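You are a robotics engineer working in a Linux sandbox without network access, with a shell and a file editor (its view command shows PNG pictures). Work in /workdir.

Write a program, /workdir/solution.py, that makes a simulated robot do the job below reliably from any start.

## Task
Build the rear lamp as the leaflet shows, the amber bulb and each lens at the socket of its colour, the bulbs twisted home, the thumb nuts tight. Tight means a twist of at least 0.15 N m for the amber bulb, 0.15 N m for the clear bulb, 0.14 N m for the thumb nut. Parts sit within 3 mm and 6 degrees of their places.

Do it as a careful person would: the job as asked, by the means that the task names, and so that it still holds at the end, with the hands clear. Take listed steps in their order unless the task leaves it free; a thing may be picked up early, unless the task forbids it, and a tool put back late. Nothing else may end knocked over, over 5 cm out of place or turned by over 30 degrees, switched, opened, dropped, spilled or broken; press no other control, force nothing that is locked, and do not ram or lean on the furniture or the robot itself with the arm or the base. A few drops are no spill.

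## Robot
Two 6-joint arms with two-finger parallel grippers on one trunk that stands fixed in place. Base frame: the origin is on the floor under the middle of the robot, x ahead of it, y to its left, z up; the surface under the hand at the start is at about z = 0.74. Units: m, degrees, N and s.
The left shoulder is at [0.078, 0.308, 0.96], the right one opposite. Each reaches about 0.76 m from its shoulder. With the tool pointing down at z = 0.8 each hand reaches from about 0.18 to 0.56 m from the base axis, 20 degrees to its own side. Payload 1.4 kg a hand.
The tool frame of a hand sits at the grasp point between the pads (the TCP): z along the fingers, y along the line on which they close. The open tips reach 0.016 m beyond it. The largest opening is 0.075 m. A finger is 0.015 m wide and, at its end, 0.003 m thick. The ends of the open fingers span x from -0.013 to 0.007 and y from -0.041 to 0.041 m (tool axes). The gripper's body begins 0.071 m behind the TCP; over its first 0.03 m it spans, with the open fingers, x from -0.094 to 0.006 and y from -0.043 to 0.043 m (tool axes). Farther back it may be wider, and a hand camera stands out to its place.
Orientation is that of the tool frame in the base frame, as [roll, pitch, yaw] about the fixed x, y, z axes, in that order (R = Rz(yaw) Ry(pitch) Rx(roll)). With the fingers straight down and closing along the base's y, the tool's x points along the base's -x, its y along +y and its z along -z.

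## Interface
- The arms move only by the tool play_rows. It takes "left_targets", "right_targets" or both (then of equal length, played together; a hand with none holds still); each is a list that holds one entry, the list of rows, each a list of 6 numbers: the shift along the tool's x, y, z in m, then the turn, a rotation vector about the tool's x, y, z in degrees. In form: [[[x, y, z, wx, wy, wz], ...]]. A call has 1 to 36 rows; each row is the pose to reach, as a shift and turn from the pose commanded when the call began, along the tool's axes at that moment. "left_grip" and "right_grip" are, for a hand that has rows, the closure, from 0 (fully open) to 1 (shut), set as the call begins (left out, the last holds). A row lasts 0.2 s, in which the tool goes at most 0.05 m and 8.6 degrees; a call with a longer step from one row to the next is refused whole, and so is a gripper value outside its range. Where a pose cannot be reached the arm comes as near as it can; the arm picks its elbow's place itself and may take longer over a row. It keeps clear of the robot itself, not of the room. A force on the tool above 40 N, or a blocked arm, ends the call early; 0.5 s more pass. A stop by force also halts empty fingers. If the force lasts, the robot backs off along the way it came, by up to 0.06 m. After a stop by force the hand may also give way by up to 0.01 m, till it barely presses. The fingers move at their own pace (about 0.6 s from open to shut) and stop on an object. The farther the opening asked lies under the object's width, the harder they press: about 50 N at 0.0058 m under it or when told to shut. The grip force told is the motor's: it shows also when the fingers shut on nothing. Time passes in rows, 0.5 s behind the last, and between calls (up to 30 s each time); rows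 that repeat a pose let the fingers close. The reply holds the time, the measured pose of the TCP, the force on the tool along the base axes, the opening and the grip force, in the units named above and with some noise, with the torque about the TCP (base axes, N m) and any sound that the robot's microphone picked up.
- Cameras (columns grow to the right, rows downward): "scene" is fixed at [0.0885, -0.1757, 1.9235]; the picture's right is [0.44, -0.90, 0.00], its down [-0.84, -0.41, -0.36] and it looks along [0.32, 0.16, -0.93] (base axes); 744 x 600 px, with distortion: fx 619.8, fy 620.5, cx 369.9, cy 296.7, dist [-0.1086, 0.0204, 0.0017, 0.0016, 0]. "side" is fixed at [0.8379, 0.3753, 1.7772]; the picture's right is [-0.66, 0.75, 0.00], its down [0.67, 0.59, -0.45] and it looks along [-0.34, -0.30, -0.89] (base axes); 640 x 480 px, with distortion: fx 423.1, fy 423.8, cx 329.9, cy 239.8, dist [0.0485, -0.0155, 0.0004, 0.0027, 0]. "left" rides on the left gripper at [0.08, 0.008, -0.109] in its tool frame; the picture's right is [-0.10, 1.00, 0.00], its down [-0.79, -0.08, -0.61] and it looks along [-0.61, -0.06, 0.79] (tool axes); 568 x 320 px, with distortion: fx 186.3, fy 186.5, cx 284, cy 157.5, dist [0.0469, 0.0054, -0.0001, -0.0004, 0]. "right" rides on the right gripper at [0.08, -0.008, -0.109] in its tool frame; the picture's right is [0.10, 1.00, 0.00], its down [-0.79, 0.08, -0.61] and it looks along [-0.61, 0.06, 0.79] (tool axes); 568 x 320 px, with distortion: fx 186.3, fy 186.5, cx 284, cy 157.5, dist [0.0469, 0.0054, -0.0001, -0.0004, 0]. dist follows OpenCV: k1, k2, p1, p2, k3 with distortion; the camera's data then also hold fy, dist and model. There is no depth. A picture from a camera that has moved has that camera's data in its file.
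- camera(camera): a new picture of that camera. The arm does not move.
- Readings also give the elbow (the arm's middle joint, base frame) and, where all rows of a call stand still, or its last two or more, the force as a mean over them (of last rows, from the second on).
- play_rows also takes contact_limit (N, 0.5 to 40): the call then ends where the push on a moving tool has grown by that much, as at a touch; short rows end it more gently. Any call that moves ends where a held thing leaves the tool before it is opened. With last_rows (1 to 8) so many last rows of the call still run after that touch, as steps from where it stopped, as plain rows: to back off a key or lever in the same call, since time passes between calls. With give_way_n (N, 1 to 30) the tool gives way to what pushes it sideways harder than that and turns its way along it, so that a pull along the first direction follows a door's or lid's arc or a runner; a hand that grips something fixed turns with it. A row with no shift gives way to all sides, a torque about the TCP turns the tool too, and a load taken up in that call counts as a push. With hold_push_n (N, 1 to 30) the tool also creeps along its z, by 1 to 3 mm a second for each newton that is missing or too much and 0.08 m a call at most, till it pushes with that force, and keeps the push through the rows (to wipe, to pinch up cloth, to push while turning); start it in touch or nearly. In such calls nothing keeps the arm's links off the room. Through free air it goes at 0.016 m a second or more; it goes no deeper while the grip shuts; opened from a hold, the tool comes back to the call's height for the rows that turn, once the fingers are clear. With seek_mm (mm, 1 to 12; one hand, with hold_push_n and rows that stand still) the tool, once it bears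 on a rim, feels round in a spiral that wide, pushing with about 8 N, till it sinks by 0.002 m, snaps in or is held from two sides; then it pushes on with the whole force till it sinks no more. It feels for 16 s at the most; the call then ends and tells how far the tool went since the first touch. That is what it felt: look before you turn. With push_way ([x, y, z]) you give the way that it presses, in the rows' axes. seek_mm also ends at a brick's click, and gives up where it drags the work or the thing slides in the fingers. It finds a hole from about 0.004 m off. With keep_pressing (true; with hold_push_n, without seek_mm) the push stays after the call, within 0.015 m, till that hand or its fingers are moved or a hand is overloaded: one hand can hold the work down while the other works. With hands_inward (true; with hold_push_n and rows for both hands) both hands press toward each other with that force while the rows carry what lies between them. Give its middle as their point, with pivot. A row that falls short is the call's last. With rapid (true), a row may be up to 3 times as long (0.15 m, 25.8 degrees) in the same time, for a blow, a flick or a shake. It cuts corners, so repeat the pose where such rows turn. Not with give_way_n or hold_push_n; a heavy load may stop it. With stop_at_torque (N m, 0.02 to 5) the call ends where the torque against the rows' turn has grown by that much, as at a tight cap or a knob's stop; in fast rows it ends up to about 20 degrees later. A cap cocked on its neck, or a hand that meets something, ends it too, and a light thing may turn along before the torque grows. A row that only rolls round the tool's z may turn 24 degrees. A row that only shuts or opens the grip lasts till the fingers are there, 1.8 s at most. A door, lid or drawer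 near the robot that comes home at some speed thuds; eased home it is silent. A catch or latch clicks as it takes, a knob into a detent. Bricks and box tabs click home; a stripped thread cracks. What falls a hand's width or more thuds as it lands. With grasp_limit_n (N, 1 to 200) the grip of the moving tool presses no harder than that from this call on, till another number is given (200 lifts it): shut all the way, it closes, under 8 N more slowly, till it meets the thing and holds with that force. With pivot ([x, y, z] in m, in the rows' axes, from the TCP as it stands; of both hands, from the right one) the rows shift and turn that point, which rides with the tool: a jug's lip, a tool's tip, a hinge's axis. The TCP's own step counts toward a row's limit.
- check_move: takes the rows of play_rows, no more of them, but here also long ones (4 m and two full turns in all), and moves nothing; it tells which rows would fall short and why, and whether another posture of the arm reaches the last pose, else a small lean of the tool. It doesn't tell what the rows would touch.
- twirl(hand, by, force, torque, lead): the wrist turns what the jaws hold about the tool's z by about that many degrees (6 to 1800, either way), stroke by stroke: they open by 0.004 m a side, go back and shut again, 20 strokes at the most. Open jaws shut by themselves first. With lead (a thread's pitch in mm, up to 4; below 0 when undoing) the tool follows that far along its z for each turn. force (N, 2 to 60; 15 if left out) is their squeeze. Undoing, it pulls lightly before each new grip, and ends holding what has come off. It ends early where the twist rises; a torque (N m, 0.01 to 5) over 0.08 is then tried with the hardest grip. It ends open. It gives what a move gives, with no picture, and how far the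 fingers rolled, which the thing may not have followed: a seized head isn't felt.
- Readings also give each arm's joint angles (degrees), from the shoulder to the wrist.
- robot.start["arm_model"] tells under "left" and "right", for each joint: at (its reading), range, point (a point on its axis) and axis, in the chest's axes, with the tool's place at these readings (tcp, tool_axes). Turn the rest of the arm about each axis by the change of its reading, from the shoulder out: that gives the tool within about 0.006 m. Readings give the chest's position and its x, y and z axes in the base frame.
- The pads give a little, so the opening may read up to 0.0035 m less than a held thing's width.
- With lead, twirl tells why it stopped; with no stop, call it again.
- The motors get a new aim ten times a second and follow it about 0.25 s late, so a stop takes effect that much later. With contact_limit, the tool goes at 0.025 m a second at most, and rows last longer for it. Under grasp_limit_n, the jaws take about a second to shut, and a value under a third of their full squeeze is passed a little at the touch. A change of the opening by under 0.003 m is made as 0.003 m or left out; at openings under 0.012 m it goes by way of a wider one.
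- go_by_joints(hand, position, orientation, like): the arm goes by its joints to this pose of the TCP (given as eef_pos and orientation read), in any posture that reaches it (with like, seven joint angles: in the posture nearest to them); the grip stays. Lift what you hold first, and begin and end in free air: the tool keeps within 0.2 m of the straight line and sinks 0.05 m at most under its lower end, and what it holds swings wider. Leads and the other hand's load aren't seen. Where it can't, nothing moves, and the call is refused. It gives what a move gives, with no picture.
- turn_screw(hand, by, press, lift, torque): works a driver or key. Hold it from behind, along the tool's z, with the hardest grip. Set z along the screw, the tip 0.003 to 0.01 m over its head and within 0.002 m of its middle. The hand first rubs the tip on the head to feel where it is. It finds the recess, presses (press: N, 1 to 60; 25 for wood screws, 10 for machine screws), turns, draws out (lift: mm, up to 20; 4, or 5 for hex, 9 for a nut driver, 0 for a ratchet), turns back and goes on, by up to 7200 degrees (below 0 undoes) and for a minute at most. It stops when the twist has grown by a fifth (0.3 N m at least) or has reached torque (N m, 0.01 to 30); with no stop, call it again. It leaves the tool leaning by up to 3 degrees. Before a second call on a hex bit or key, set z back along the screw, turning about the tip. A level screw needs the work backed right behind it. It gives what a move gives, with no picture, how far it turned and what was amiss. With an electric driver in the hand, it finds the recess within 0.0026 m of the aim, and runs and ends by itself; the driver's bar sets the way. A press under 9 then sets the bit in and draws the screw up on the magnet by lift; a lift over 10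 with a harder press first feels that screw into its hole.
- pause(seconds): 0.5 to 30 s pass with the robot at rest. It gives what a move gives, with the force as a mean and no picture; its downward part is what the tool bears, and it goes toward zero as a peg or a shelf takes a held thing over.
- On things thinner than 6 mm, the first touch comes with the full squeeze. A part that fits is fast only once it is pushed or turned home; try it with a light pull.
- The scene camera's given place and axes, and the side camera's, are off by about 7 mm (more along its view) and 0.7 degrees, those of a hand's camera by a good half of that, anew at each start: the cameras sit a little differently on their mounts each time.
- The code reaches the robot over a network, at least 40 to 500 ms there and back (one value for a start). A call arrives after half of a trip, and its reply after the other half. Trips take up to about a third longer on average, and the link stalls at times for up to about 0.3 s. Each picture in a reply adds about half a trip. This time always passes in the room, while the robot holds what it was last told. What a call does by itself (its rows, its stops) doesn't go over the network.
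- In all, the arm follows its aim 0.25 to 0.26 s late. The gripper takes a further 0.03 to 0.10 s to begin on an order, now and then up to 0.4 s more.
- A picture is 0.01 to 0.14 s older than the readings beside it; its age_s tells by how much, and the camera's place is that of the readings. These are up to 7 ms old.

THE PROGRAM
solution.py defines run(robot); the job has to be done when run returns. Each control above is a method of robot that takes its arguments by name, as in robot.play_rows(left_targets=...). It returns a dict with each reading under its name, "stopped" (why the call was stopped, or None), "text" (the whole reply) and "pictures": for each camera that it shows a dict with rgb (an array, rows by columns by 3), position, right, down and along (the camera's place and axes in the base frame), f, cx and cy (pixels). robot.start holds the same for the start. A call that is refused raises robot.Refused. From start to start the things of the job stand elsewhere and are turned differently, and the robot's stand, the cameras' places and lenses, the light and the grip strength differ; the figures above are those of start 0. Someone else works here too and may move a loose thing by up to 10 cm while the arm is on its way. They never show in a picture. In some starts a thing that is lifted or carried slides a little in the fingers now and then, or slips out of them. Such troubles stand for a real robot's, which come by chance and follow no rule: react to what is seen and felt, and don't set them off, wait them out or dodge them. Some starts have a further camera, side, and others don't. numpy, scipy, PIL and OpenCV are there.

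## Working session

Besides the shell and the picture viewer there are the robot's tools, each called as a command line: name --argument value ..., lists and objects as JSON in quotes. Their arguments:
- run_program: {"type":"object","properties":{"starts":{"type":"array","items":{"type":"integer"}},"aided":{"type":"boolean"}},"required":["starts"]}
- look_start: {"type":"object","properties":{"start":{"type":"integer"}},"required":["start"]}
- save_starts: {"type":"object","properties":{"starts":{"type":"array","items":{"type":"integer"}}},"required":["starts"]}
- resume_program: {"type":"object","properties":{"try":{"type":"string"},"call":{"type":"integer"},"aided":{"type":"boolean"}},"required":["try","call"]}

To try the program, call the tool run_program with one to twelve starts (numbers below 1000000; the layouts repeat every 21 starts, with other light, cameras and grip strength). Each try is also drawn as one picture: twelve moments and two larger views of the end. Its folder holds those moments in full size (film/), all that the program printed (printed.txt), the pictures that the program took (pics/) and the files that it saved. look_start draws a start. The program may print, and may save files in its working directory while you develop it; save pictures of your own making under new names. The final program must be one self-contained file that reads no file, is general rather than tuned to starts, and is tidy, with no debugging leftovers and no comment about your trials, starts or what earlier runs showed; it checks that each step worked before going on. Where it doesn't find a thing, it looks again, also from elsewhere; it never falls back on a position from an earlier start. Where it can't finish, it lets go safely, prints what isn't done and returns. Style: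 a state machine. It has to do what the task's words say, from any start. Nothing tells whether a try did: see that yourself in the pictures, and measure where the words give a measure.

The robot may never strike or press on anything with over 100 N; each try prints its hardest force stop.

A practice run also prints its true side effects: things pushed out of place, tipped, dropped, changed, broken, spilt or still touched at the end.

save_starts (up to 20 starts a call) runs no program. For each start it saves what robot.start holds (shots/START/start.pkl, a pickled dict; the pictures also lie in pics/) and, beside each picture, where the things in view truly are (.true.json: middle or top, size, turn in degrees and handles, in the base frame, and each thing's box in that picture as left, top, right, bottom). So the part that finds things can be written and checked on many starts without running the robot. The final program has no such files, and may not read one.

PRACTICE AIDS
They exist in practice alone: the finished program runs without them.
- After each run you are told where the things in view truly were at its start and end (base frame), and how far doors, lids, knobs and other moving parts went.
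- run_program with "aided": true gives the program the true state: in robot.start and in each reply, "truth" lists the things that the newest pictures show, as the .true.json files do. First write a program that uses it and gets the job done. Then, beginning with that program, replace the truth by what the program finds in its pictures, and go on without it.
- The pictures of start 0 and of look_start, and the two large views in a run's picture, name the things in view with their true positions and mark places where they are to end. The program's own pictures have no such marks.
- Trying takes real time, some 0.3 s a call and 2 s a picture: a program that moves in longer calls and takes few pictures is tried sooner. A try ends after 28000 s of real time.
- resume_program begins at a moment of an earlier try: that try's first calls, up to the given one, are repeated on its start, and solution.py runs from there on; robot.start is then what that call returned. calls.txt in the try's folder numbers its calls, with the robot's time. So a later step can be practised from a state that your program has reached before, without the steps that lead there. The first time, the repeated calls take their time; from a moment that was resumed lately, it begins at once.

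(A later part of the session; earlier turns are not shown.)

```bash
cd /workdir; ls; wc -l src/*.py; grep -n "shows(P, 0)" src/*.py
```

```text
__pycache__
a1.py
a2.py
b1.pkl
b1.py
b2.pkl
b2.py
b3.py
b4.py
b5.pkl
b5.py
b6.pkl
b6.py
b6v.py
b7.py
bias.py
build.py
ck
ckl.py
d1.py
e1.pkl
e1.py
e2.py
e3.py
e4.py
e5.py
e6.py
e_1.py
ed.py
ed1.py
exp
f1.py
fw.py
geo.py
k0.py
kin.py
last.sh
lg.py
lib.py
looks.py
ml.py
ml2.py
mont.py
o1.txt
o2.txt
off.py
pics
pr.py
pr2.py
probe2.pkl
q1.py
q2.py
q3.py
q4.py
r1.py
r2.py
r3.py
r4.py
runs
s1.py
shots
snaps.py
solution.py
src
src_v1
src_v2
src_v3
src_v4
src_v5
src_v6
src_v7
start0
t1.py
t10.py
t11.py
t12.py
t13.py
t14.py
t15.py
t16.py
t17.py
t18.pkl
t18.py
t19.py
t2.pkl
t2.py
t20.py
t21.py
t22.py
t23.py
t24.py
t25.py
t26.py
t27.py
t28.py
t29.py
t3.pkl
t3.py
t30.py
t31.py
t32.py
t33.py
t34.py
t35.py
t36.py
t37.py
t38.py
t39.py
t4.pkl
t4.py
t40.py
t41.py
t5.py
t6.py
t7.py
t8.py
t9.py
tab.py
tr.sh
v
vis.py
   170 src/p1_geom.py
   214 src/p2_shapes.py
   332 src/p3_vision.py
   277 src/p4_arm.py
    72 src/p4b_survey.py
   390 src/p5a_parts.py
   252 src/p5b_world.py
   226 src/p6a_plan.py
    99 src/p6b_drag.py
   411 src/p7_hands.py
   272 src/p8_job.py
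  2715 total
src/p5b_world.py:108:        overview.cover(P[view.shows(P, 0)], 0, inside=False)
```

```bash
cd /workdir; cat src/p8_job.py; cat exp/dev.py
```

```text
# ---------------------------------------------------------------- the job as a state machine

State = enum.Enum("State", "START CALIBRATE SURVEY INSPECT CHOOSE HAUL FETCH FIT CHECK TURN RECOVER FINISH GIVE_UP END")


class Job:
    """Each state is the method of its name, and returns the next state."""
    MOST_STEPS, MOST_SETBACKS, MOST_PULLS = 600, 24, 9

    def __init__(self, robot):
        self.world = w = World(robot)
        self.hands = Hands(w)
        self.steps = [w.reflectors, w.bulbs, [w.seal], w.lenses, [w.bezel], w.nuts]
        self.parts = [part for step in self.steps for part in step]
        self.item, self.calibrated, self.housing_placed = None, False, False
        self.count, self.setbacks, self.pulls, self.fits_left = 0, 0, 0, 0

    def run(self):
        state = State.START
        while state is not State.END:
            state = self.step(state)

    def step(self, state):
        self.count += 1
        if state in (State.CHOOSE, State.SURVEY) and self.count > self.MOST_STEPS:
            return State.GIVE_UP
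        try:
            return getattr(self, state.name.lower())()
        except (Trouble, self.world.arms[0].robot.Refused) as trouble:
            print(f"{state.name.lower()}: {trouble}")
            self.setbacks += 1
            return State.RECOVER if self.setbacks <= self.MOST_SETBACKS else State.GIVE_UP

    def start(self):
        for arm in self.world.arms:
            self.hands.park(arm)
            if not any(self.world.learn_mount(arm) for _ in range(2)):
                print(f"the {arm.hand} camera's mount is taken as given")
        return State.CALIBRATE

    def calibrate(self):
        """Both hands look at the long parts from several sides, which tells how their joints are off."""
        w, hands = self.world, self.hands
        hands.park()
        long = [w.housing, w.seal, w.bezel]
        for camera in w.cameras:
            if any(item.status == Status.LOST for item in long):
                w.survey(camera)
        for arm in w.arms:
            seen = sorted((t for t in long if t.status > Status.LOST), key=lambda t: norm(t.middle() - ARM_BASE[arm.hand]))
            hits = 0
            for item in sorted(seen[:2], key=lambda t: t is w.bezel):
                for distance, turn in ((0.16, 0), (0.12, rad(40) * SIDE[arm.hand] * (-1) ** hits)):
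                    hands.view(item.middle(), distance, turn, [arm])
                    hits += w.observe(arm, w.picture(arm), item)
            if hits < 2:
                for item in long:
                    item.status = Status.LOST
                raise Trouble(f"the {arm.hand} camera did not find the long parts")
        w.rests = {plate: Rest(w.belief, plate) for plate in (w.seal, w.bezel) if plate.status > Status.LOST}
        self.calibrated = True
        hands.park()
        w.survey(w.cameras[0])
        return State.SURVEY

    def survey(self):
        """Looks for what is lost: with the fixed cameras, then with the hands from all over the bench."""
        w, hands = self.world, self.hands

        def missing():
            return any(item.status == Status.LOST for item in [w.housing] + self.parts)

        for camera in w.cameras:
            if missing():
                hands.park()
                w.survey(camera)
        front, right, left = w.edges
        for y, x in itertools.product(np.linspace(left - 0.15, right + 0.15, 4), (front + 0.1, front + 0.3)):
            if missing():
                hands.view(np.array([x, y, BENCH]), 0.2)
                w.look(hands.arm)
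                w.survey(hands.arm)
        if missing():
            w.false_hits.clear()
        return State.CHOOSE

    def inspect(self):
        """Takes a close look at a thing whose place is known only roughly, and at others like it nearby."""
        w, hands, item = self.world, self.hands, self.item
        for turn in np.roll(rad([0, 50, -50]), self.setbacks):
            hands.view(item.middle(), 0.06 + item.shape.radius / 2, turn)
            view = w.look(hands.arm)
            for other in [item] + [t for t in w.small_parts if t is not item]:
                if other is item or (other.status == Status.SPOTTED and view.shows(other.cloud()).all()
                                     and norm(other.middle() - view.T[:3, 3]) < 0.24):
                    w.identify(hands.arm, view, other)
            if item.status >= Status.KNOWN and (item is not w.housing or item.sockets):
                return State.CHOOSE
        w.dismiss(item)
        return State.SURVEY

    def choose(self):
        """Picks the first thing that is still to do, in the leaflet's order."""
        w = self.world
        if not self.calibrated:
            return State.CALIBRATE
        unsure = [item for item in [w.housing] + self.parts if item.status == Status.SPOTTED]
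        if unsure:
            hand = (self.hands.arm or w.arms[0]).T[:3, 3]
            self.item = min(unsure, key=lambda item: (item is not w.housing, norm(item.middle() - hand)))
            return State.INSPECT
        step = next((step for step in self.steps if any(part.status < Status.DONE for part in step)), None)
        if step is None:
            return State.FINISH
        self.item = max((part for part in step if part.status < Status.DONE), key=lambda part: part.status)
        if Status.LOST in (w.housing.status, self.item.status):
            self.setbacks += 3
            return State.SURVEY if self.setbacks <= self.MOST_SETBACKS else State.GIVE_UP
        if self.item.status == Status.SEATED and not self.item.most_turn:
            return State.CHECK
        if not self.housing_placed:
            return State.HAUL
        return State.TURN if self.item.status == Status.SEATED else State.FETCH

    def haul(self):
        """Makes one step of bringing the long parts within easy reach: draws a plate nearer, clears a small part
        away, or pulls at a stud."""
        haul = Haul(self.world)
        for plate, holds in haul.plates:
            if min((hold[0] for hold in holds), default=np.inf) > 7.5 + plate.moves and plate.moves < 6 and not plate.fallen:
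                plate.moves += 1
                self.hands.draw_near(plate)
                return State.CHOOSE
        way, blockers = haul.plan()
        if not way or self.pulls >= self.MOST_PULLS:
            self.housing_placed = True
            return State.CHOOSE
        swept = [at_places(HOUSING.cloud * 1.15, passed).reshape(-1, 3) for _, _, passed in way]
        if not blockers:
            self.pulls += 1
            self.hands.pull(*way[0][:2])
        elif not any(self.move_away(part, swept) for part in blockers):
            raise Trouble("the way of the housing cannot be cleared")
        return State.CHOOSE

    def move_away(self, part, keep_out=(), goal=None, onward=HOPELESS, lenient=False):
        way = Planner(self.world, part, lenient=lenient).relay(part, goal, keep_out, onward)
        if way and self.hands.pick_up(part, way):
            part.moves += 1
            self.hands.set_down(way.goal)
        return way is not None

    def fetch(self):
        """Picks up the handiest part of this step, or first puts it where it is handier. One that has strayed onto
        the housing goes first."""
        w = self.world
        loose = [part for step in self.steps if self.item in step for part in step if part.status == Status.KNOWN]
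        astray = [part for part in loose if w.housing.is_under(part)]
        tasks = [(part, x, part.at_release(w.housing, x)) for part in astray or loose for x in w.seats(part)]
        for lenient in (False, True):
            best, limit = None, HOPELESS
            for part, x, goal in tasks:
                way = Planner(w, part, lenient=lenient).transfer(part, goal, limit)
                if way:
                    best, limit = (part, x, way), way.cost
            if best:
                self.item, self.item.seat_x, way = best
                onward = way.cost - 4 - 3 * self.item.moves
                if onward > 3 and self.move_away(self.item, (), way.goal, onward, lenient):
                    return State.CHOOSE
                self.fits_left = 2 * self.hands.pick_up(self.item, way)
                return State.FIT if self.fits_left else State.CHOOSE
            if (any(self.move_away(part, (), goal, lenient=lenient) for part, _, goal in tasks)
                    or not lenient and any(self.clear_for(*task) for task in tasks)
                    or any(self.move_away(part, lenient=lenient) for part in loose if part.is_toppled() and part.moves < 6)):
                return State.CHOOSE
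        self.housing_placed, self.item.status, self.setbacks = False, Status.SPOTTED, self.setbacks + 3
        raise Trouble(f"there is no way to bring the {self.item.name} to its seat")

    def clear_for(self, part, _, goal):
        """Moves a small part away that keeps the hand from this one, or from its seat."""
        w = self.world
        others = [t for t in w.small_parts if t is not part and t.status == Status.KNOWN]
        planner = Planner(w, part, *others)
        way = planner.transfer(part, goal) or planner.relay(part, goal)
        if way is None:
            return False
        hand = apply(part.T @ way.spin @ way.grip.tool, gripper_cloud(round(part.opening / MM)))
        keep_out = [hand[hand[:, 2] < BENCH + 0.07], part.cloud(), apply(way.goal, part.shape.cloud * 2)]
        floor = Floor(keep_out)
        near = sorted(others, key=lambda t: floor.room(t.cloud()).min())
        return any(self.move_away(t, keep_out) for t in near if floor.room(t.cloud()).min() < 0.02)

    def fit(self):
        self.fits_left -= 1
        self.hands.fit([(0, 0), (-1, 0), (1, 0)] if self.fits_left else [(0, 0), (0, 1), (0, -1), (-2, 0), (2, 0)])
        self.fits_left = 0
        return State.CHOOSE

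    def check(self):
        """Looks whether a part that was let go sits in its seat; a plate, or a part that hangs, is rubbed in."""
        w, hands, part = self.world, self.hands, self.item
        for turn in rad([0, 40, -40]):
            hands.view(part.middle(), 0.06 + part.shape.radius / 3, turn, hands.arm and [hands.arm])
            w.housing.loosen(spread(0.5, 0.02, 0.02, 0.2))
            view = w.look(hands.arm, w.housing)
            w.identify(hands.arm, view, w.housing)
            seated = w.sight(hands.arm, view, part)
            astray = w.sight(hands.arm, view, part, Stance(part.T, spread(3, 8, 6, 2), 0))
            sits = seated.good(max(0.55, astray.fit - 0.2 if part.pressed else astray.fit - 0.15))
            sits = sits and part.distance_to(seated.T) < SEAT_TOLERANCE
            hangs = astray.good(max(0.65, seated.fit)) and SEAT_TOLERANCE < part.distance_to(astray.T) < 0.035
            hangs = hangs and gap(part.T, astray.T)[2] > -4 * MM
            if sits and (part.pressed or not isinstance(part, Plate)):
                w.take_in(hands.arm, view, part, seated)
                w.tick_off(part)
                return State.CHOOSE
            if part.may_be_rubbed() and (sits or hangs):
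                part.nudges += 1
                part.pressed = hands.rub_in(part, astray.T if hangs else part.T)
                w.housing.loosen(spread(2, 0.02, 0.02, 1))
                return State.CHECK
        w.doubt(part)
        raise Trouble(f"the {part.name} is not seated")

    def turn(self):
        w, part = self.world, self.item
        stroke = Planner(w, part).stroke(part, pose(p=part.over_seat(w.housing, 0)[:3, 3]))
        if stroke is None:
            self.housing_placed = False
            raise Trouble(f"no hand can turn the {part.name}")
        self.hands.turn_home(part, *stroke)
        return State.CHOOSE

    def recover(self):
        """Frees the hand and lifts it. What it held is put down, or is looked for where it fell."""
        w, hands, arm = self.world, self.hands, self.hands.arm
        if arm:
            w.mishaps.append((arm, arm.T))
            if w.housing.status == Status.KNOWN and norm(arm.T[:3, 3] - w.housing.middle()) < 0.18:
                w.housing.status = Status.SPOTTED
            if not (arm.held and hands.still_holds()):
                self.fits_left = 0
                arm.open(min(arm.width + 14 * MM, OPENING))
            if arm.T[2, 3] < BENCH + 0.13:
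                hands.rise()
            if arm.held:
                hands.see_held(w.look(arm))
                if self.fits_left > 0:
                    return State.FIT
                hands.put_aside()
        w.housing.loosen(spread(2, 0.02, 0.02, 1))
        return State.SURVEY if self.calibrated else State.CHOOSE

    def finish(self):
        self.hands.park()
        print("The lamp is built.")
        return State.END

    def give_up(self):
        arm = self.hands.arm
        for action in (self.recover, lambda: arm and arm.open(OPENING), self.hands.park):
            try:
                action()
            except (Trouble, self.world.arms[0].robot.Refused) as trouble:
                print(f"give up: {trouble}")
        print("Not done:", ", ".join(part.name for part in self.parts if part.status < Status.DONE))
        return State.END


def run(robot):
    Job(robot).run()
import pickle,sys,types,time,os,traceback
np.set_printoptions(precision=1,suppress=True,linewidth=250)
LOG=open('log.txt','w')
def say(*a): print(*a,file=LOG,flush=True)
sys.modules['sol']=types.ModuleType('sol')
for _k,_v in list(globals().items()):
    if isinstance(_v,type) and _v.__module__ in(__name__,'builtins','__main__') and _k[0]!='_':
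        try: _v.__module__='sol'; setattr(sys.modules['sol'],_k,_v)
        except TypeError: pass
class Counting:
    def __init__(s,robot,n=0): s.r,s.n,s.start,s.Refused,s.truth,s.t,s.last=robot,n,robot.start,robot.Refused,[],0,None
    def __getattr__(s,k):
        if k.startswith('_'): raise AttributeError(k)
        f=getattr(s.r,k)
        def g(**kw):
            s.n+=1; r=f(**kw); s.t=r.get('time_s',s.t); s.last=r
            if k=='camera': s.truth=r.get('truth') or []
            elif JOB[0] and JOB[0].hands.arm:
                h=JOB[0].hands.arm.hand; fr=sys._getframe(1); names=[]
                while fr and len(names)<9: names.append(fr.f_code.co_name); fr=fr.f_back
                PEND.append((s.n,h,[x for x in names if x not in('g','play','follow')][:2]))
            for l in r['text'].split('\n'):
                if 'sound' in l or 'heard' in l or 'out of reach' in l: say('  !!',s.n,l[:160])
            return r
        return g
RB=[None]; JOB=[None]; PEND=[]; TR=open('trace.txt','w')
TN={'housing':'lamp housing','seal':'blue seal','bezel':'chrome bezel','reflector':'reflector bowl'}
def true_of(t):
    c=[u for u in RB[0].truth if u['name']==TN.get(t.name,t.name)]
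    return min(c,key=lambda u:norm(u['centre']-t.middle())) if c else None
def terr(t):
    u=true_of(t)
    if not u: return ''
    c=np.array(u['centre'])
    if t.name=='housing': y=rad(u['yaw']); c=c+.007*np.array([np.sin(y),-np.cos(y),0]); c[2]=t.middle()[2]
    return f"e{np.round((t.middle()-c)*1e3).astype(int).tolist()}".replace(' ','')+(f"t{u['tilt']:.0f}/{deg(tilt_of(t.T)):.0f}" if u['tilt'] or tilt_of(t.T)>.03 else '')
def overlay(view,sets,k=2):
    im=cv2.resize((255*(view.rgb[...,::-1]/255.)**0.75).astype(np.uint8),None,fx=k,fy=k,interpolation=cv2.INTER_CUBIC)
    for pts,col in sets:
        for u in pts: cv2.circle(im,tuple(np.round((u+0.5)*k-0.5).astype(int)),0,col,-1)
    return im
SEEN=[]
def flush():
    if not SEEN: return
    view=SEEN[0][0]; best={}
    for v,t,s,st,at,took in SEEN: best.setdefault(t,[]).append((s,st,at,took))
    o=[]; marks=[]
    for t,l in best.items():
        k=next((e for e in l if e[3]),None); e=k or max(l,key=lambda e:e[0].fit)
        o.append(f"{t.name.replace('reflector','refl').replace('thumb ','')}{'' if k else '?'} {l[0][0].fit:.2f}"+(f">{e[0].fit:.2f}" if e is not l[0] else f"~{max(x[0].fit for x in l[1:]):.2f}" if len(l)>1 else '')+f"/{e[0].length:.0f}{terr(t)}"); marks.append((e[2],(0,255,0) if k else (0,0,255)))
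    say(f'  L{view.n}',' | '.join(o)); cv2.imwrite(f'L_{view.n}.jpg',overlay(view,marks),[1,92]); SEEN.clear()
def wrap_(cls,name,after=None,before=None):
    f=getattr(cls,name)
    def g(self,*a,**k):
        if before: before(self,*a,**k)
        r=f(self,*a,**k)
        if after: after(r,self,*a,**k)
        return r
    setattr(cls,name,g)
def _pic(v,W,eye):
    v.n=RB[0].n
wrap_(World,'picture',_pic,lambda *a:flush())
wrap_(World,'sight',lambda s,W,a,v,t,st=None:SEEN.append([v,t,s,st,Contour(v,t.features(),s.T,[p for u in W.things(t) for p in u.placed()]).at,False]))
def _took(r,W,eye,v,t,s):
    for e in SEEN:
        if e[2] is s: e[5]=True
wrap_(World,'take_in',_took)
wrap_(Arm,'play',None,lambda *a,**k:flush())
def _rd(r,a,reply):
    if PEND and JOB[0]:
        n,h,names=PEND.pop(); PEND.clear(); H=JOB[0].world.housing
        print(n,h[0],*names,'tcp',(a.T[:3,3]-(0,0,BENCH))*1e3,'inH',apply(inv(H.T),(a.held.T if a.held else a.T)[:3,3])*1e3,'lag',deg(a.aim-a.q) if 0 else '','w',round(a.width*1e3,1),a.squeeze,a.force,round(a.moment[2],2),file=TR,flush=True)
wrap_(Arm,'read',_rd)
wrap_(World,'survey',lambda r,W,eye:say('  survey',getattr(eye,'name',None) or eye.hand,np.array(W.edges)*1e3,' | '.join(f"{t.name} {'LOST' if t.status==0 else terr(t)}" for t in W.items if t.status<2)))
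def _chk(s,W,a,v,t,st=None):
    if sys._getframe(2).f_code.co_name=='check': say(f"  {'astray' if st else 'seated'} {s.fit:.2f} d{t.distance_to(s.T)*1e3:.1f} {(inv(t.T)@s.T)[:3,3]*1e3} t{deg(tilt_of(inv(t.T)@s.T)):.0f}")
_s=World.sight
def _sight(W,a,v,t,st=None):
    s=_s(W,a,v,t,st)
    if sys._getframe(1).f_code.co_name=='check': say(f"  {'astray' if st else 'seated'} {s.fit:.2f} d{t.distance_to(s.T)*1e3:.1f} {(inv(t.T)@s.T)[:3,3]*1e3} t{deg(tilt_of(inv(t.T)@s.T)):.0f}")
    return s
World.sight=_sight
wrap_(Hands,'press',lambda r,H,p,pt,off:say('  pressed',off*1e3,r,'h %.1f'%((apply(H._low,TIP)[:,2].min()-apply(p.T,pt)[2])*1e3)))
wrap_(Hands,'rise',None,lambda H,*a:setattr(H,'_low',H.arm.T))
wrap_(Arm,'shut',lambda r,a,f:say(f'  shut {a.width*1e3:.1f} {a.squeeze} z{a.T[2,3]*1e3-740:.0f}'))
def _pick(H,p,w):
    T=p.T@w.spin@w.grip.tool; say(f'  pick {p.name} {p.middle()*1e3} {w.arm.hand} cost {w.cost:.1f} lean {deg(np.arccos(-T[2,2])):.0f} pitch {deg(np.arccos(-w.grip.tool[2,2])):.0f} -> {w.goal[:3,3]*1e3}')
wrap_(Hands,'pick_up',None,_pick)
def _uw(r,W,p,o):
    a=p.parent; s=unit((p.T[:3,3]-a.camera(a.errors)[:3,3])); carry=lever(p.T[:3,3]-o.T[:3,3]); cov=W.belief.expected(p.blocks()+[(w,-carry@b) for w,b in o.blocks()])
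    say('  unsure',np.sqrt(np.diag(r.T@cov[:2,:2]@r))*1e3,'z %.1f'%(np.sqrt(cov[2,2])*1e3),'major',round(deg(heading(r[:,0]))),'sight',round(deg(heading(s))),round(s[2],2),'tool y',round(deg(heading(a.T[:3,1]))))
wrap_(World,'unsure_ways',_uw)
wrap_(Hands,'pull',None,lambda H,s,p:say('  pull',s,p*1e3))
wrap_(Hands,'stir',None,lambda H,T,r:say('  stir',gap(T,H.arm.T)[:3]*1e3,H.arm.force))
def _rel(H,T,cov,parent=None):
    p=H.arm.held; say('  release',p.name,'off',(inv(T)@p.T)[:3,3]*1e3,'tilt',round(deg(tilt_of(inv(T)@p.T)),1),'F',H.arm.force)
wrap_(Hands,'let_go',None,_rel)
wrap_(Arm,'settle',lambda r,a,T,*t:say('  settled',gap(T,a.T)[:3]*1e3,RB[0].n-a._n),lambda a,T,*t:setattr(a,'_n',RB[0].n))
TQ=[]
def _fol(r,a,path,free=True):
    if sys._getframe(2).f_code.co_name=='swing':
        if not free or len(path)<3: TQ.append(round(a.moment[2]*100))
def _opn(a,w):
    if TQ: say('  torque',*TQ,'w',round(a.width*1e3,1),'turned',round(JOB[0].item.turned)); TQ.clear()
wrap_(Arm,'follow',_fol); wrap_(Arm,'open',None,_opn)
wrap_(Hands,'turn_home',None,lambda H,p,a,pit,f,l:say('  turn',p.name,a.hand,pit,round(deg(f)),round(deg(l))))
_print=print
def print(*a,**k):
    if 'file' in k: return _print(*a,**k)
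    flush(); say('  **',*a); a[0].startswith(('The lamp','Not done')) and _print(*a)
def save(J,state):
    r=RB[0]; eyes=J.world.arms+J.world.cameras
    for e in eyes: e.robot=None
    pickle.dump((J,state.name,r.n),open(f'ck_{r.n}.pkl','wb'))
    for e in eyes: e.robot=r
def upgrade(J):
    w=J.world; b=Belief(); w.__dict__.setdefault('mishaps',[]); J.__dict__.setdefault('fits_left',0); J.__dict__.setdefault('count',0)
    for t in w.items:
        if not isinstance(t,Block):
            f=type(t)(b,t.colour) if hasattr(t,'colour') else type(t)(b); t.shape,t.extras=f.shape,f.extras
            if 'details' in f.__dict__: t.details=f.details
    for t in w.blocks+list(w.rests.values()):
        for sh,_ in t.pieces(): sh.clear=False; sh.seen_from=0; sh.covered=False
def load(robot,path):
    J,state,n=pickle.load(open(path,'rb')); RB[0]=Counting(robot,n)
    for e in J.world.arms+J.world.cameras: e.robot=RB[0]
    for a in J.world.arms: a.aim_known=a.aim_known
    upgrade(J); JOB[0]=J; return J,State[state]
def drive(J,state,until=lambda J,s:False):
    t0=time.time()
    try:
        while state is not State.END and not until(J,state):
            if state is not State.CHOOSE: save(J,state); say(f'{state.name} {J.item.name if J.item else ""} @{RB[0].n} t{RB[0].t:.0f}')
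            state=J.step(state); flush()
    except Exception:
        say(traceback.format_exc()); _print(traceback.format_exc()[-600:])
    say('END',state.name,'calls',RB[0].n,'t',RB[0].t,'real',round(time.time()-t0),'cpu',round(time.process_time()),'setbacks',J.setbacks); _print('setbacks',J.setbacks)
def run(robot):
    RB[0]=Counting(robot); JOB[0]=J=Job(RB[0]); drive(J,State.START,UNTIL)
UNTIL=lambda J,s:RB[0].n>2600 or J.setbacks>14
wrap_(Hands,'leeway',lambda r,H,axis:say('  leeway',axis,'%.1f'%(r*1e3),'inH',apply(inv(H.world.housing.T),H.arm.held.T[:3,3])*1e3))
```

```bash
cd /workdir; cat src/p5a_parts.py
```

```text
# ---------------------------------------------------------------- the things of the job

class Status(enum.IntEnum):
    LOST = 0        # its place is unknown
    SPOTTED = 1     # found by its colour and plan
    KNOWN = 2       # its outline was fitted in a picture from nearby
    SEATED = 3      # in the lamp
    DONE = 4        # in the lamp, and checked or turned home


def turns(count, span=2 * np.pi):
    return [rot_z(a) for a in np.arange(count) * span / count]


ALL_ROUND = np.array([pose(R) for R in turns(36)])
END_FOR_END = np.array([pose(R) for R in turns(2)])
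SEAT_TOLERANCE = 3.5 * MM

# A way to hold a part: the tool's pose in the part's frame.
Grip = collections.namedtuple("Grip", "tool cost")
# A way in which a part may lie, with its covariance; the unusual ones must fit better by their handicap.
Stance = collections.namedtuple("Stance", "T cov handicap")


def pinch(point, pitch, depth, yaw=0.0):
    """The tool, leant by pitch degrees, with a point between its pads and depth short of their tips."""
    return pose(pointing_down(yaw, rad(pitch), yaw), point) @ shift(z=depth - FINGER[0, 0])


def pinch_above(point, pitch, yaw=0.0):
    """As pinch, with the lowest corner of the tips at the height of the point."""
    G = pinch(point, pitch, 4 * MM, yaw)
    return shift(z=point[2] - apply(G, TIP)[:, 2].min()) @ G


def grips_over(height, pitches, cost):
    return [Grip(pinch_above((0, 0, height), pitch), cost(pitch)) for pitch in pitches]


def capsized_grips(shape, height):
    """Grips on a part that lies upside down, with the tips at a height over what it lies on."""
    flip = pose(rot_y(np.pi), UP * shape.z[-1])
    return [Grip(flip @ tool, cost) for tool, cost in grips_over(height, range(-55, 56, 5), lambda p: 1 + (p / 40) ** 2)]


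class Item(Thing):
    """A thing that is looked for on the bench, by its stuff and by its section at a height."""
    stuff, section, raised, least_fit, size_doubt, fallen = "other", 0.0, 0.0, 0.55, 1e-4, False
    headings = turns(45, np.pi)
    doubt = spread(5, 0.3, 0.1, 2)

    def __init__(self, belief, name, shape, extras=()):
        super().__init__(belief, name, shape, extras)
        self.status = Status.LOST

    def resting(self, R, x, y, floor=0.0):
        """Its pose with the axes R, its middle over x, y and its lowest point at the height floor."""
        p = (x, y, 0) - R @ self.shape.centre
        return pose(R, (p[0], p[1], BENCH + floor - (self.shape.cloud @ R[2]).min()))

    def spot(self, overview, world):
        poses = [self.resting(R, 0, 0, self.raised) for R in self.headings]
        return overview.find(self.stuff, self.shape, poses, self.raised + self.section)

    def stances(self, world):
        return [Stance(self.T, spread(30, 0.1, 0.1, 8), 0.15)]

    def read(self, view):
        """Takes from a picture, to which its outline was fitted, what the outline does not tell."""


class Leaflet(Item):
    """A sheet that leans back from its foot."""
    SLOPE = pose(rot_y(rad(-59)))

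    def __init__(self, belief):
        super().__init__(belief, "leaflet", LEAFLET_FOOT, [(LEAFLET_SHEET, self.SLOPE @ shift(LEAFLET_SHEET.half[0]))])

    def spot(self, overview, world):
        across, up = np.linspace(-0.2, 0.2, 9), (0.008, 0.04, 0.1, 0.17, 0.25)
        sheet = apply(self.SLOPE, [(s, y, 0) for s in up for y in across])
        beside = apply(self.SLOPE, [(s, y, 0) for s in up[:4] for y in (-0.225, 0.225)])
        before = np.array([(-0.01, y, 0) for y in across])
        front, right, left = world.edges
        best, reach = np.array([front + 0.45, (right + left) / 2, 0]), np.array([0.25, 0.45, rad(24)])
        for counts in ((37, 61, 13), (11, 11, 9)):
            places = best + reach * np.stack(np.meshgrid(*[np.linspace(-1, 1, n) for n in counts]), -1).reshape(-1, 3)
            inside, *outside = (overview.mean(self.stuff, P, places) for P in (sheet, beside, before))
            scores = inside - np.mean(outside, 0)
            best, reach = places[scores.argmax()], reach * 3 / counts
        return scores.max(), on_bench(*best)


class Block(Item):
    stuff, section = "wood", 6 * MM


class Rest(Item):
    """The rack that a plate lies on at the start."""

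    def __init__(self, belief, plate):
        super().__init__(belief, f"rest of the {plate.name}", REST_SPINE,
                         [(REST_BAR, shift(x)) for x in (-0.115, -0.037, 0.037, 0.115)])
        self.status = Status.KNOWN
        self.lay_under(plate)

    def lay_under(self, plate):
        self.put(shift(z=-plate.raised) @ plate.T, spread(0.1, 0.1, 0.01, 0.01))


class Housing(Item):
    stuff, section = "black", 20 * MM

    def __init__(self, belief):
        glands = [(GLAND, spin @ shift(0.108, 0.047, 0.004)) for spin in END_FOR_END]
        super().__init__(belief, "housing", HOUSING,
                         glands + [(SOCKET, shift(x)) for x in SOCKETS] + [(STUD, shift(x)) for x in STUDS])
        self.sockets, self.fitted = {}, []

    @property
    def least_fit(self):
        """Plates and lenses have play in their seats, so the outline of the whole fits less well."""
        return 0.45 if any(isinstance(part, Plate) for part in self.fitted) else 0.55

    def features(self):
        plates = [part for part in self.fitted if isinstance(part, Plate)]
        fitted = [(part.shape, part.local) for part in self.fitted if part not in plates[:-1]]
        if plates:
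            return [(SEALED.get(shape, shape), offset) for shape, offset in self.pieces()[:1] + fitted]
        return self.pieces() + [(FITTED.get(shape, shape), offset) for shape, offset in fitted]

    def spot(self, overview, world):
        top = next((plate for plate in (world.bezel, world.seal) if plate.parent is self), None)
        if top is None:
            score, T = super().spot(overview, world)
        else:
            poses = [on_bench(0, 0, heading(R[:, 0]), top.seat) for R in self.headings]
            score, T = overview.find(top.stuff, top.shape, poses, top.seat + top.section)
            T = shift(z=-top.seat) @ T
        return score, T @ END_FOR_END[int(T[:3, 0] @ self.T[:3, 0] < 0)]

    def is_under(self, part):
        return (np.abs(apply(inv(self.T), part.middle())[:2]) < self.shape.half).all()

    def read(self, view):
        """Tells the colour of each socket, if the picture shows all three."""
        rings = [apply(self.T, circle(9.3 * MM, 26.5 * MM, 0, x)[:, :3]) for x in SOCKETS]
        if not self.sockets and all(view.shows(ring).mean() > 0.7 for ring in rings):
            pixels = [np.round(view.project(ring[view.shows(ring)])).astype(int) for ring in rings]
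            r, g, b = np.log([view.rgb[u[:, 1], u[:, 0]].mean(0) + 4 for u in pixels]).T
            clear = np.argmin(r - b)
            red, amber = sorted({0, 1, 2} - {clear}, key=lambda i: g[i] - b[i])
            self.sockets = {"amber": SOCKETS[amber], "red": SOCKETS[red], "clear": SOCKETS[clear]}


class Part(Item):
    """A loose part of the lamp. Heights are those of its foot over the bench, when it is over its seat: it hovers
    for a last look, is caught at the mouth if it is off, which is felt for at the probes, and is aimed down to aim.
    presses are points to rub it in by. One that is tippy or may have fallen can lie in more ways."""
    headings, spins = turns(1), ALL_ROUND
    tippy, side_tilt, steady_tilt = False, 90, 20
    rescue_grips, swivel, details = [], 2, []
    presses, rub, most_nudges, catch = (), 0.0, 0, 2.5 * MM
    in_hand, in_seat = spread(1.2, 0.8, 1.5, 1.5), spread(0.8, 0.6, 1, 0.1)
    seat_x, most_turn, turned, pressed = 0.0, 0, 0.0, False
    nudges, fumbles, moves, missed_at = 0, 0, 0, ()

    @property
    def grips(self):
        return self.usual_grips + (self.rescue_grips if self.fallen or self.is_toppled() else [])

    def features(self):
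        return self.pieces() + [(shape, np.eye(4)) for shape in self.details]

    def may_be_rubbed(self):
        return self.nudges < self.most_nudges

    def over_seat(self, housing, height, x=None):
        return housing.T @ shift(self.seat_x if x is None else x, 0, height)

    def at_release(self, housing, x=None):
        return self.over_seat(housing, max(self.seat, self.aim) + 3 * MM, x)

    def upright(self, x, y, floor=0.0):
        return self.resting(np.eye(3), x, y, floor)

    def on_side(self, x, y, count, floor=0.0, least_tilt=0):
        return [self.resting(R @ rot_y(rad(max(self.side_tilt, least_tilt))), x, y, floor) for R in turns(count)]

    def is_toppled(self):
        return tilt_of(self.T) > rad(45)

    def righted(self, T):
        """The nearest pose on the bench from which it can be let go into its usual stance."""
        back = rot(unit(np.cross(T[:3, 2], UP)) * max(tilt_of(T) - rad(self.steady_tilt), 0))
        return self.resting(back @ T[:3, :3], *apply(T, self.shape.centre)[:2])

    def stance(self, T, cov, handicap):
        carry = lever(T[:3, 3] - apply(T, self.shape.centre))
        return Stance(T, carry @ cov @ carry.T, handicap)

    def stances(self, world):
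        x, y, _ = self.middle()
        floors = world.floors(self)
        found = [self.stance(self.upright(x, y, floor), spread(7, 0.3, 0.2, 0.1), 0.03) for floor in floors]
        if world.may_lean(self):
            found.append(self.stance(self.upright(x, y, floors[-1]), spread(7, 5, 9, 0.1), 0.1))
        for floor in floors if self.fallen or self.tippy else ():
            found += [self.stance(T, spread(7, 1, 3, 12), 0.05) for T in self.on_side(x, y, 12, floor)]
            found.append(self.stance(self.resting(rot_y(np.pi), x, y, floor), spread(7, 0.3, 0.2, 0.1), 0.05))
        return found

    def stances_at_seats(self, world):
        """In each seat nearby, and caught on its way in."""
        found = []
        for x in world.seats(self):
            seat = self.over_seat(world.housing, self.seat, x)
            if norm(seat[:2, 3] - self.middle()[:2]) < 0.04:
                lean = min(15, deg(8 * MM / self.shape.radius))
                found += [Stance(seat, self.in_seat, 0.0), self.stance(shift(z=0.01) @ seat, spread(4, 7, lean, 1), 0.1)]
        return found

    def set_downs(self, x, y):
        """Upright; a toppled part, which one grip may not turn so far, also atilt or on its side."""
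        sides = self.on_side(x, y, 8, least_tilt=90 * (tilt_of(self.T) > rad(135))) if self.is_toppled() else []
        return [self.upright(x, y)] + [self.righted(T) for T in sides] + sides


class Reflector(Part):
    stuff, section, details, least_fit = "chrome", 26 * MM, [REFLECTOR_WALL], 0.48
    tippy, side_tilt, steady_tilt = True, 62.5, 12
    # The last grips stop short of its middle, for when it stands at the end of an arm's reach.
    usual_grips = grips_over(21.5 * MM, range(-45, 66, 5), lambda p: (p / 30) ** 2) + [
        Grip(pinch_above((-short * MM, 0, 24 * MM), p), 3 + short / 3) for short in (6, 10, 14) for p in (54, 57, 60)]
    rescue_grips = capsized_grips(REFLECTOR, 2 * MM)
    widths, opening, release, force = (46 * MM, 57 * MM), 68 * MM, 63 * MM, 50
    seat, hover, mouth, aim = 8 * MM, 40 * MM, 26.5 * MM, 7 * MM

    def __init__(self, belief):
        super().__init__(belief, "reflector", REFLECTOR)

    def spot(self, overview, world):
        """Upright it shows as a ring, and on its side as a blot."""
        score, T = overview.find("metal", Lathe([(20, 0), (20, 32)]), [self.upright(0, 0)], 20 * MM)
        return max(super().spot(overview, world), (0.7 * score, T), key=lambda option: option[0])


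class Bulb(Part):
    side_tilt, steady_tilt, size_doubt = 82, 90, 0.05
    usual_grips = [Grip(pinch((0, 0, GLOBE), p, 6 * MM), (p / 50) ** 2) for p in range(-130, 131, 5)]
    widths, opening, release, force = (20 * MM, 28 * MM), 40 * MM, 36 * MM, 30
    seat, hover, mouth, aim = 13 * MM, 36 * MM, 26.5 * MM, 10 * MM
    in_hand, probes = spread(1.2, 0.8, 1.2, 4), (19.5 * MM, 14.5 * MM)
    easy_turn, most_turn, turn_opening = 40, 260, 38 * MM

    def __init__(self, belief, colour):
        super().__init__(belief, f"{colour} bulb", BULB[colour])
        self.colour, self.details = colour, BULB_CAP[colour]
        self.stuff = "amber" if colour == "amber" else "grey"

    def spot(self, overview, world):
        found = [overview.find(self.stuff, self.shape, self.on_side(0, 0, 24), 11 * MM)]
        holes = world.bulb_holes()
        if len(holes):
            found.append(overview.find(self.stuff, self.shape, [self.upright(0, 0, 4 * MM)], 4 * MM + GLOBE,
                                       lambda P: norm(P[..., None, :2] - holes, axis=-1).min(-1) < 7 * MM))
        return max(found, key=lambda option: option[0])

    def stances(self, world):
        x, y, _ = self.middle()
        found = [self.stance(T, spread(6, 0.4, 0.7, 12), 0.03)
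                 for floor in world.floors(self) for T in self.on_side(x, y, 12, floor)]
        return found + [self.stance(self.upright(*hole, 4 * MM), spread(2.5, 1, 2, 0.1), 0.0)
                        for hole in world.bulb_holes() if norm(hole - (x, y)) < 0.035]

    def stances_at_seats(self, world):
        """Also fallen over in a reflector."""
        fallen = pose(rot_y(rad(44)), (12 * MM, 0, 43 * MM)) @ pose(p=-self.shape.centre)
        sockets = [world.housing.T @ shift(x) for x in SOCKETS]
        return super().stances_at_seats(world) + [
            self.stance(T @ pose(R) @ fallen, spread(2, 1.5, 4, 12), 0.0)
            for T in sockets if norm(T[:2, 3] - self.middle()[:2]) < 0.04 for R in turns(12)]

    def set_downs(self, x, y):
        return self.on_side(x, y, 8)

    def turn_grip(self, pitch, yaw):
        return pinch((0, 0, self.seat + GLOBE), pitch, 6.5 * MM, yaw)


class Lens(Part):
    section, side_tilt, steady_tilt = 18 * MM, 104, 75
    usual_grips = grips_over(11 * MM, range(-20, 56, 5), lambda p: (p / 30) ** 2)
    rescue_grips = capsized_grips(LENS["red"], 29 * MM)
    widths, opening, release, force = (50 * MM, 68 * MM), 73 * MM, 67 * MM, 25
    seat, hover, mouth, aim = 32 * MM, 52 * MM, 40 * MM, 30 * MM
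    presses, rub, most_nudges, probes = [(0, 0, 38 * MM)], 6 * MM, 3, (33 * MM,)

    def __init__(self, belief, colour):
        super().__init__(belief, f"{colour} lens", LENS[colour])
        self.colour = self.stuff = colour

    def set_downs(self, x, y):
        """It does not stay on its side, so a toppled one is set on edge, to be folded down towards x, y."""
        if not self.is_toppled():
            return [self.upright(x, y)]
        on_edge = [shift(*T[:2, 2] * 0.025) @ self.righted(T) for T in self.on_side(x, y, 12)]
        return on_edge + self.on_side(x, y, 4, least_tilt=179)


class Nut(Part):
    stuff, section, size_doubt, swivel = "black", 9 * MM, 0.03, 0.5
    usual_grips = grips_over(4 * MM, range(-10, 56, 5), lambda p: min((p / 18) ** 2, 8))
    rescue_grips = grips_over(4 * MM, range(60, 91, 5), lambda p: 8) + capsized_grips(NUT, 3 * MM)
    widths, opening, release, force = (15 * MM, 22 * MM), 36 * MM, 30 * MM, 30
    seat, hover, mouth, aim = 48 * MM, 58 * MM, 49 * MM, 44 * MM
    in_hand = spread(1.5, 0.4, 0.7, 0.7)
    easy_turn, most_turn, turn_opening = 1800, 3400, 32 * MM

    def __init__(self, belief):
        super().__init__(belief, "thumb nut", NUT)

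    def read(self, view):
        """Upside down it has much the same outline, but shows its thread, dark or as shiny brass."""
        rings = [self.middle() + circle(r * MM, 7 * MM, 0)[:, :3] for r in (1.2, 5.6)]
        if self.fallen and abs(self.T[2, 2]) > 0.9 and view.shows(rings[1]).all():
            hole, face = (np.median([sample(c, view.project(ring)) for c in cv2.split(view.lab)], 1) for ring in rings)
            if norm(face - hole) < 1.5 if self.is_toppled() else norm(face - hole) > 2.8:
                self.put(self.T @ pose(rot_y(np.pi), 2 * self.shape.centre), spread(1, 0.3, 0.2, 0.1))

    def turn_grip(self, pitch, yaw):
        return pinch_above((0, 0, self.seat + (3 - min(self.turned / 360, 4.5)) * MM), pitch, yaw)


class Plate(Part):
    """Is held by the web between two holes, and drops the last of its way, as the fingers cannot follow."""
    headings, spins, raised = Item.headings, END_FOR_END, 17 * MM
    in_hand, in_seat = spread(1.5, 1, 1.5, 1.5), spread(0.8, 0.4, 0.08, 0.3)
    rub, most_nudges = 10 * MM, 16

    @staticmethod
    def web_grips(thickness, under, cost=0):
        """The tips reach so far under the plate, and the fingers cross it midway on the web."""
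        grips, depth = [], under + thickness / 2
        edges = np.vstack([np.linspace(TIP[0], TIP[1], 40), np.linspace(TIP[0], (FINGER_FRONT, 0, -0.01), 40),
                           np.linspace(TIP[1], (FINGER[3, 1], 0, FINGER[3, 0]), 40)])
        for pitch, yaw in itertools.product(range(-30, 61, 3), (np.pi / 2, -np.pi / 2)):
            G = pinch_above((PITCH / 2 * MM, 0, -under), pitch, yaw)
            P = apply(G, edges)
            across = P[np.abs(P[:, 2] - P[:, 2].min() - depth) < 0.5 * MM, 1]
            grips.append(Grip(shift(y=-(across.min() + across.max()) / 2) @ G, cost + (pitch / 30) ** 2))
        return grips

    def stances(self, world):
        x, y, _ = self.middle()
        R = rot_z(heading(self.T[:3, 0]))
        level, leaning = [self.resting(R, x, y, self.raised)], [self.T]
        if self.fallen:
            level.append(self.resting(R, x, y))
            leaning += [self.resting(R @ rot((rad(roll), 0, 0)), x, y, floor)
                        for roll, floor in ((0, 0.008), (0, 0.04), (-25, 0), (25, 0))]
        return ([Stance(T, spread(25, 0.3, 0.2, 8), 0.1) for T in level]
                + [Stance(T, spread(15, 10, 5, 8), 0.15) for T in leaning])

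    def set_downs(self, x, y):
        return []


class Seal(Plate):
    stuff, section = "blue", 1 * MM
    usual_grips, rescue_grips = Plate.web_grips(SEAL.height, 6 * MM), Plate.web_grips(SEAL.height, -0.8 * MM, 2)
    widths, opening, release, force = (14 * MM, 29 * MM), 36 * MM, 27 * MM, 25
    seat, hover, mouth, aim = 30 * MM, 66 * MM, 49 * MM, 47 * MM
    presses, probes = [(x * MM, 0, SEAL.height) for x in (-PITCH / 2, PITCH / 2)], (47 * MM,)

    def __init__(self, belief):
        super().__init__(belief, "seal", SEAL)


class Bezel(Plate):
    stuff, section = "grey", 4 * MM
    usual_grips, rescue_grips = Plate.web_grips(BEZEL.height, 6 * MM), Plate.web_grips(BEZEL.height, -0.8 * MM, 2)
    widths, opening, release, force = (10 * MM, 25 * MM), 30 * MM, 20 * MM, 40
    seat, hover, mouth, aim = 36 * MM, 80 * MM, 70 * MM, 65 * MM
    presses, probes = [(x * MM, 0, BEZEL.height) for x in (-118, 118)], (65 * MM,)

    def __init__(self, belief):
        super().__init__(belief, "bezel", BEZEL)
```

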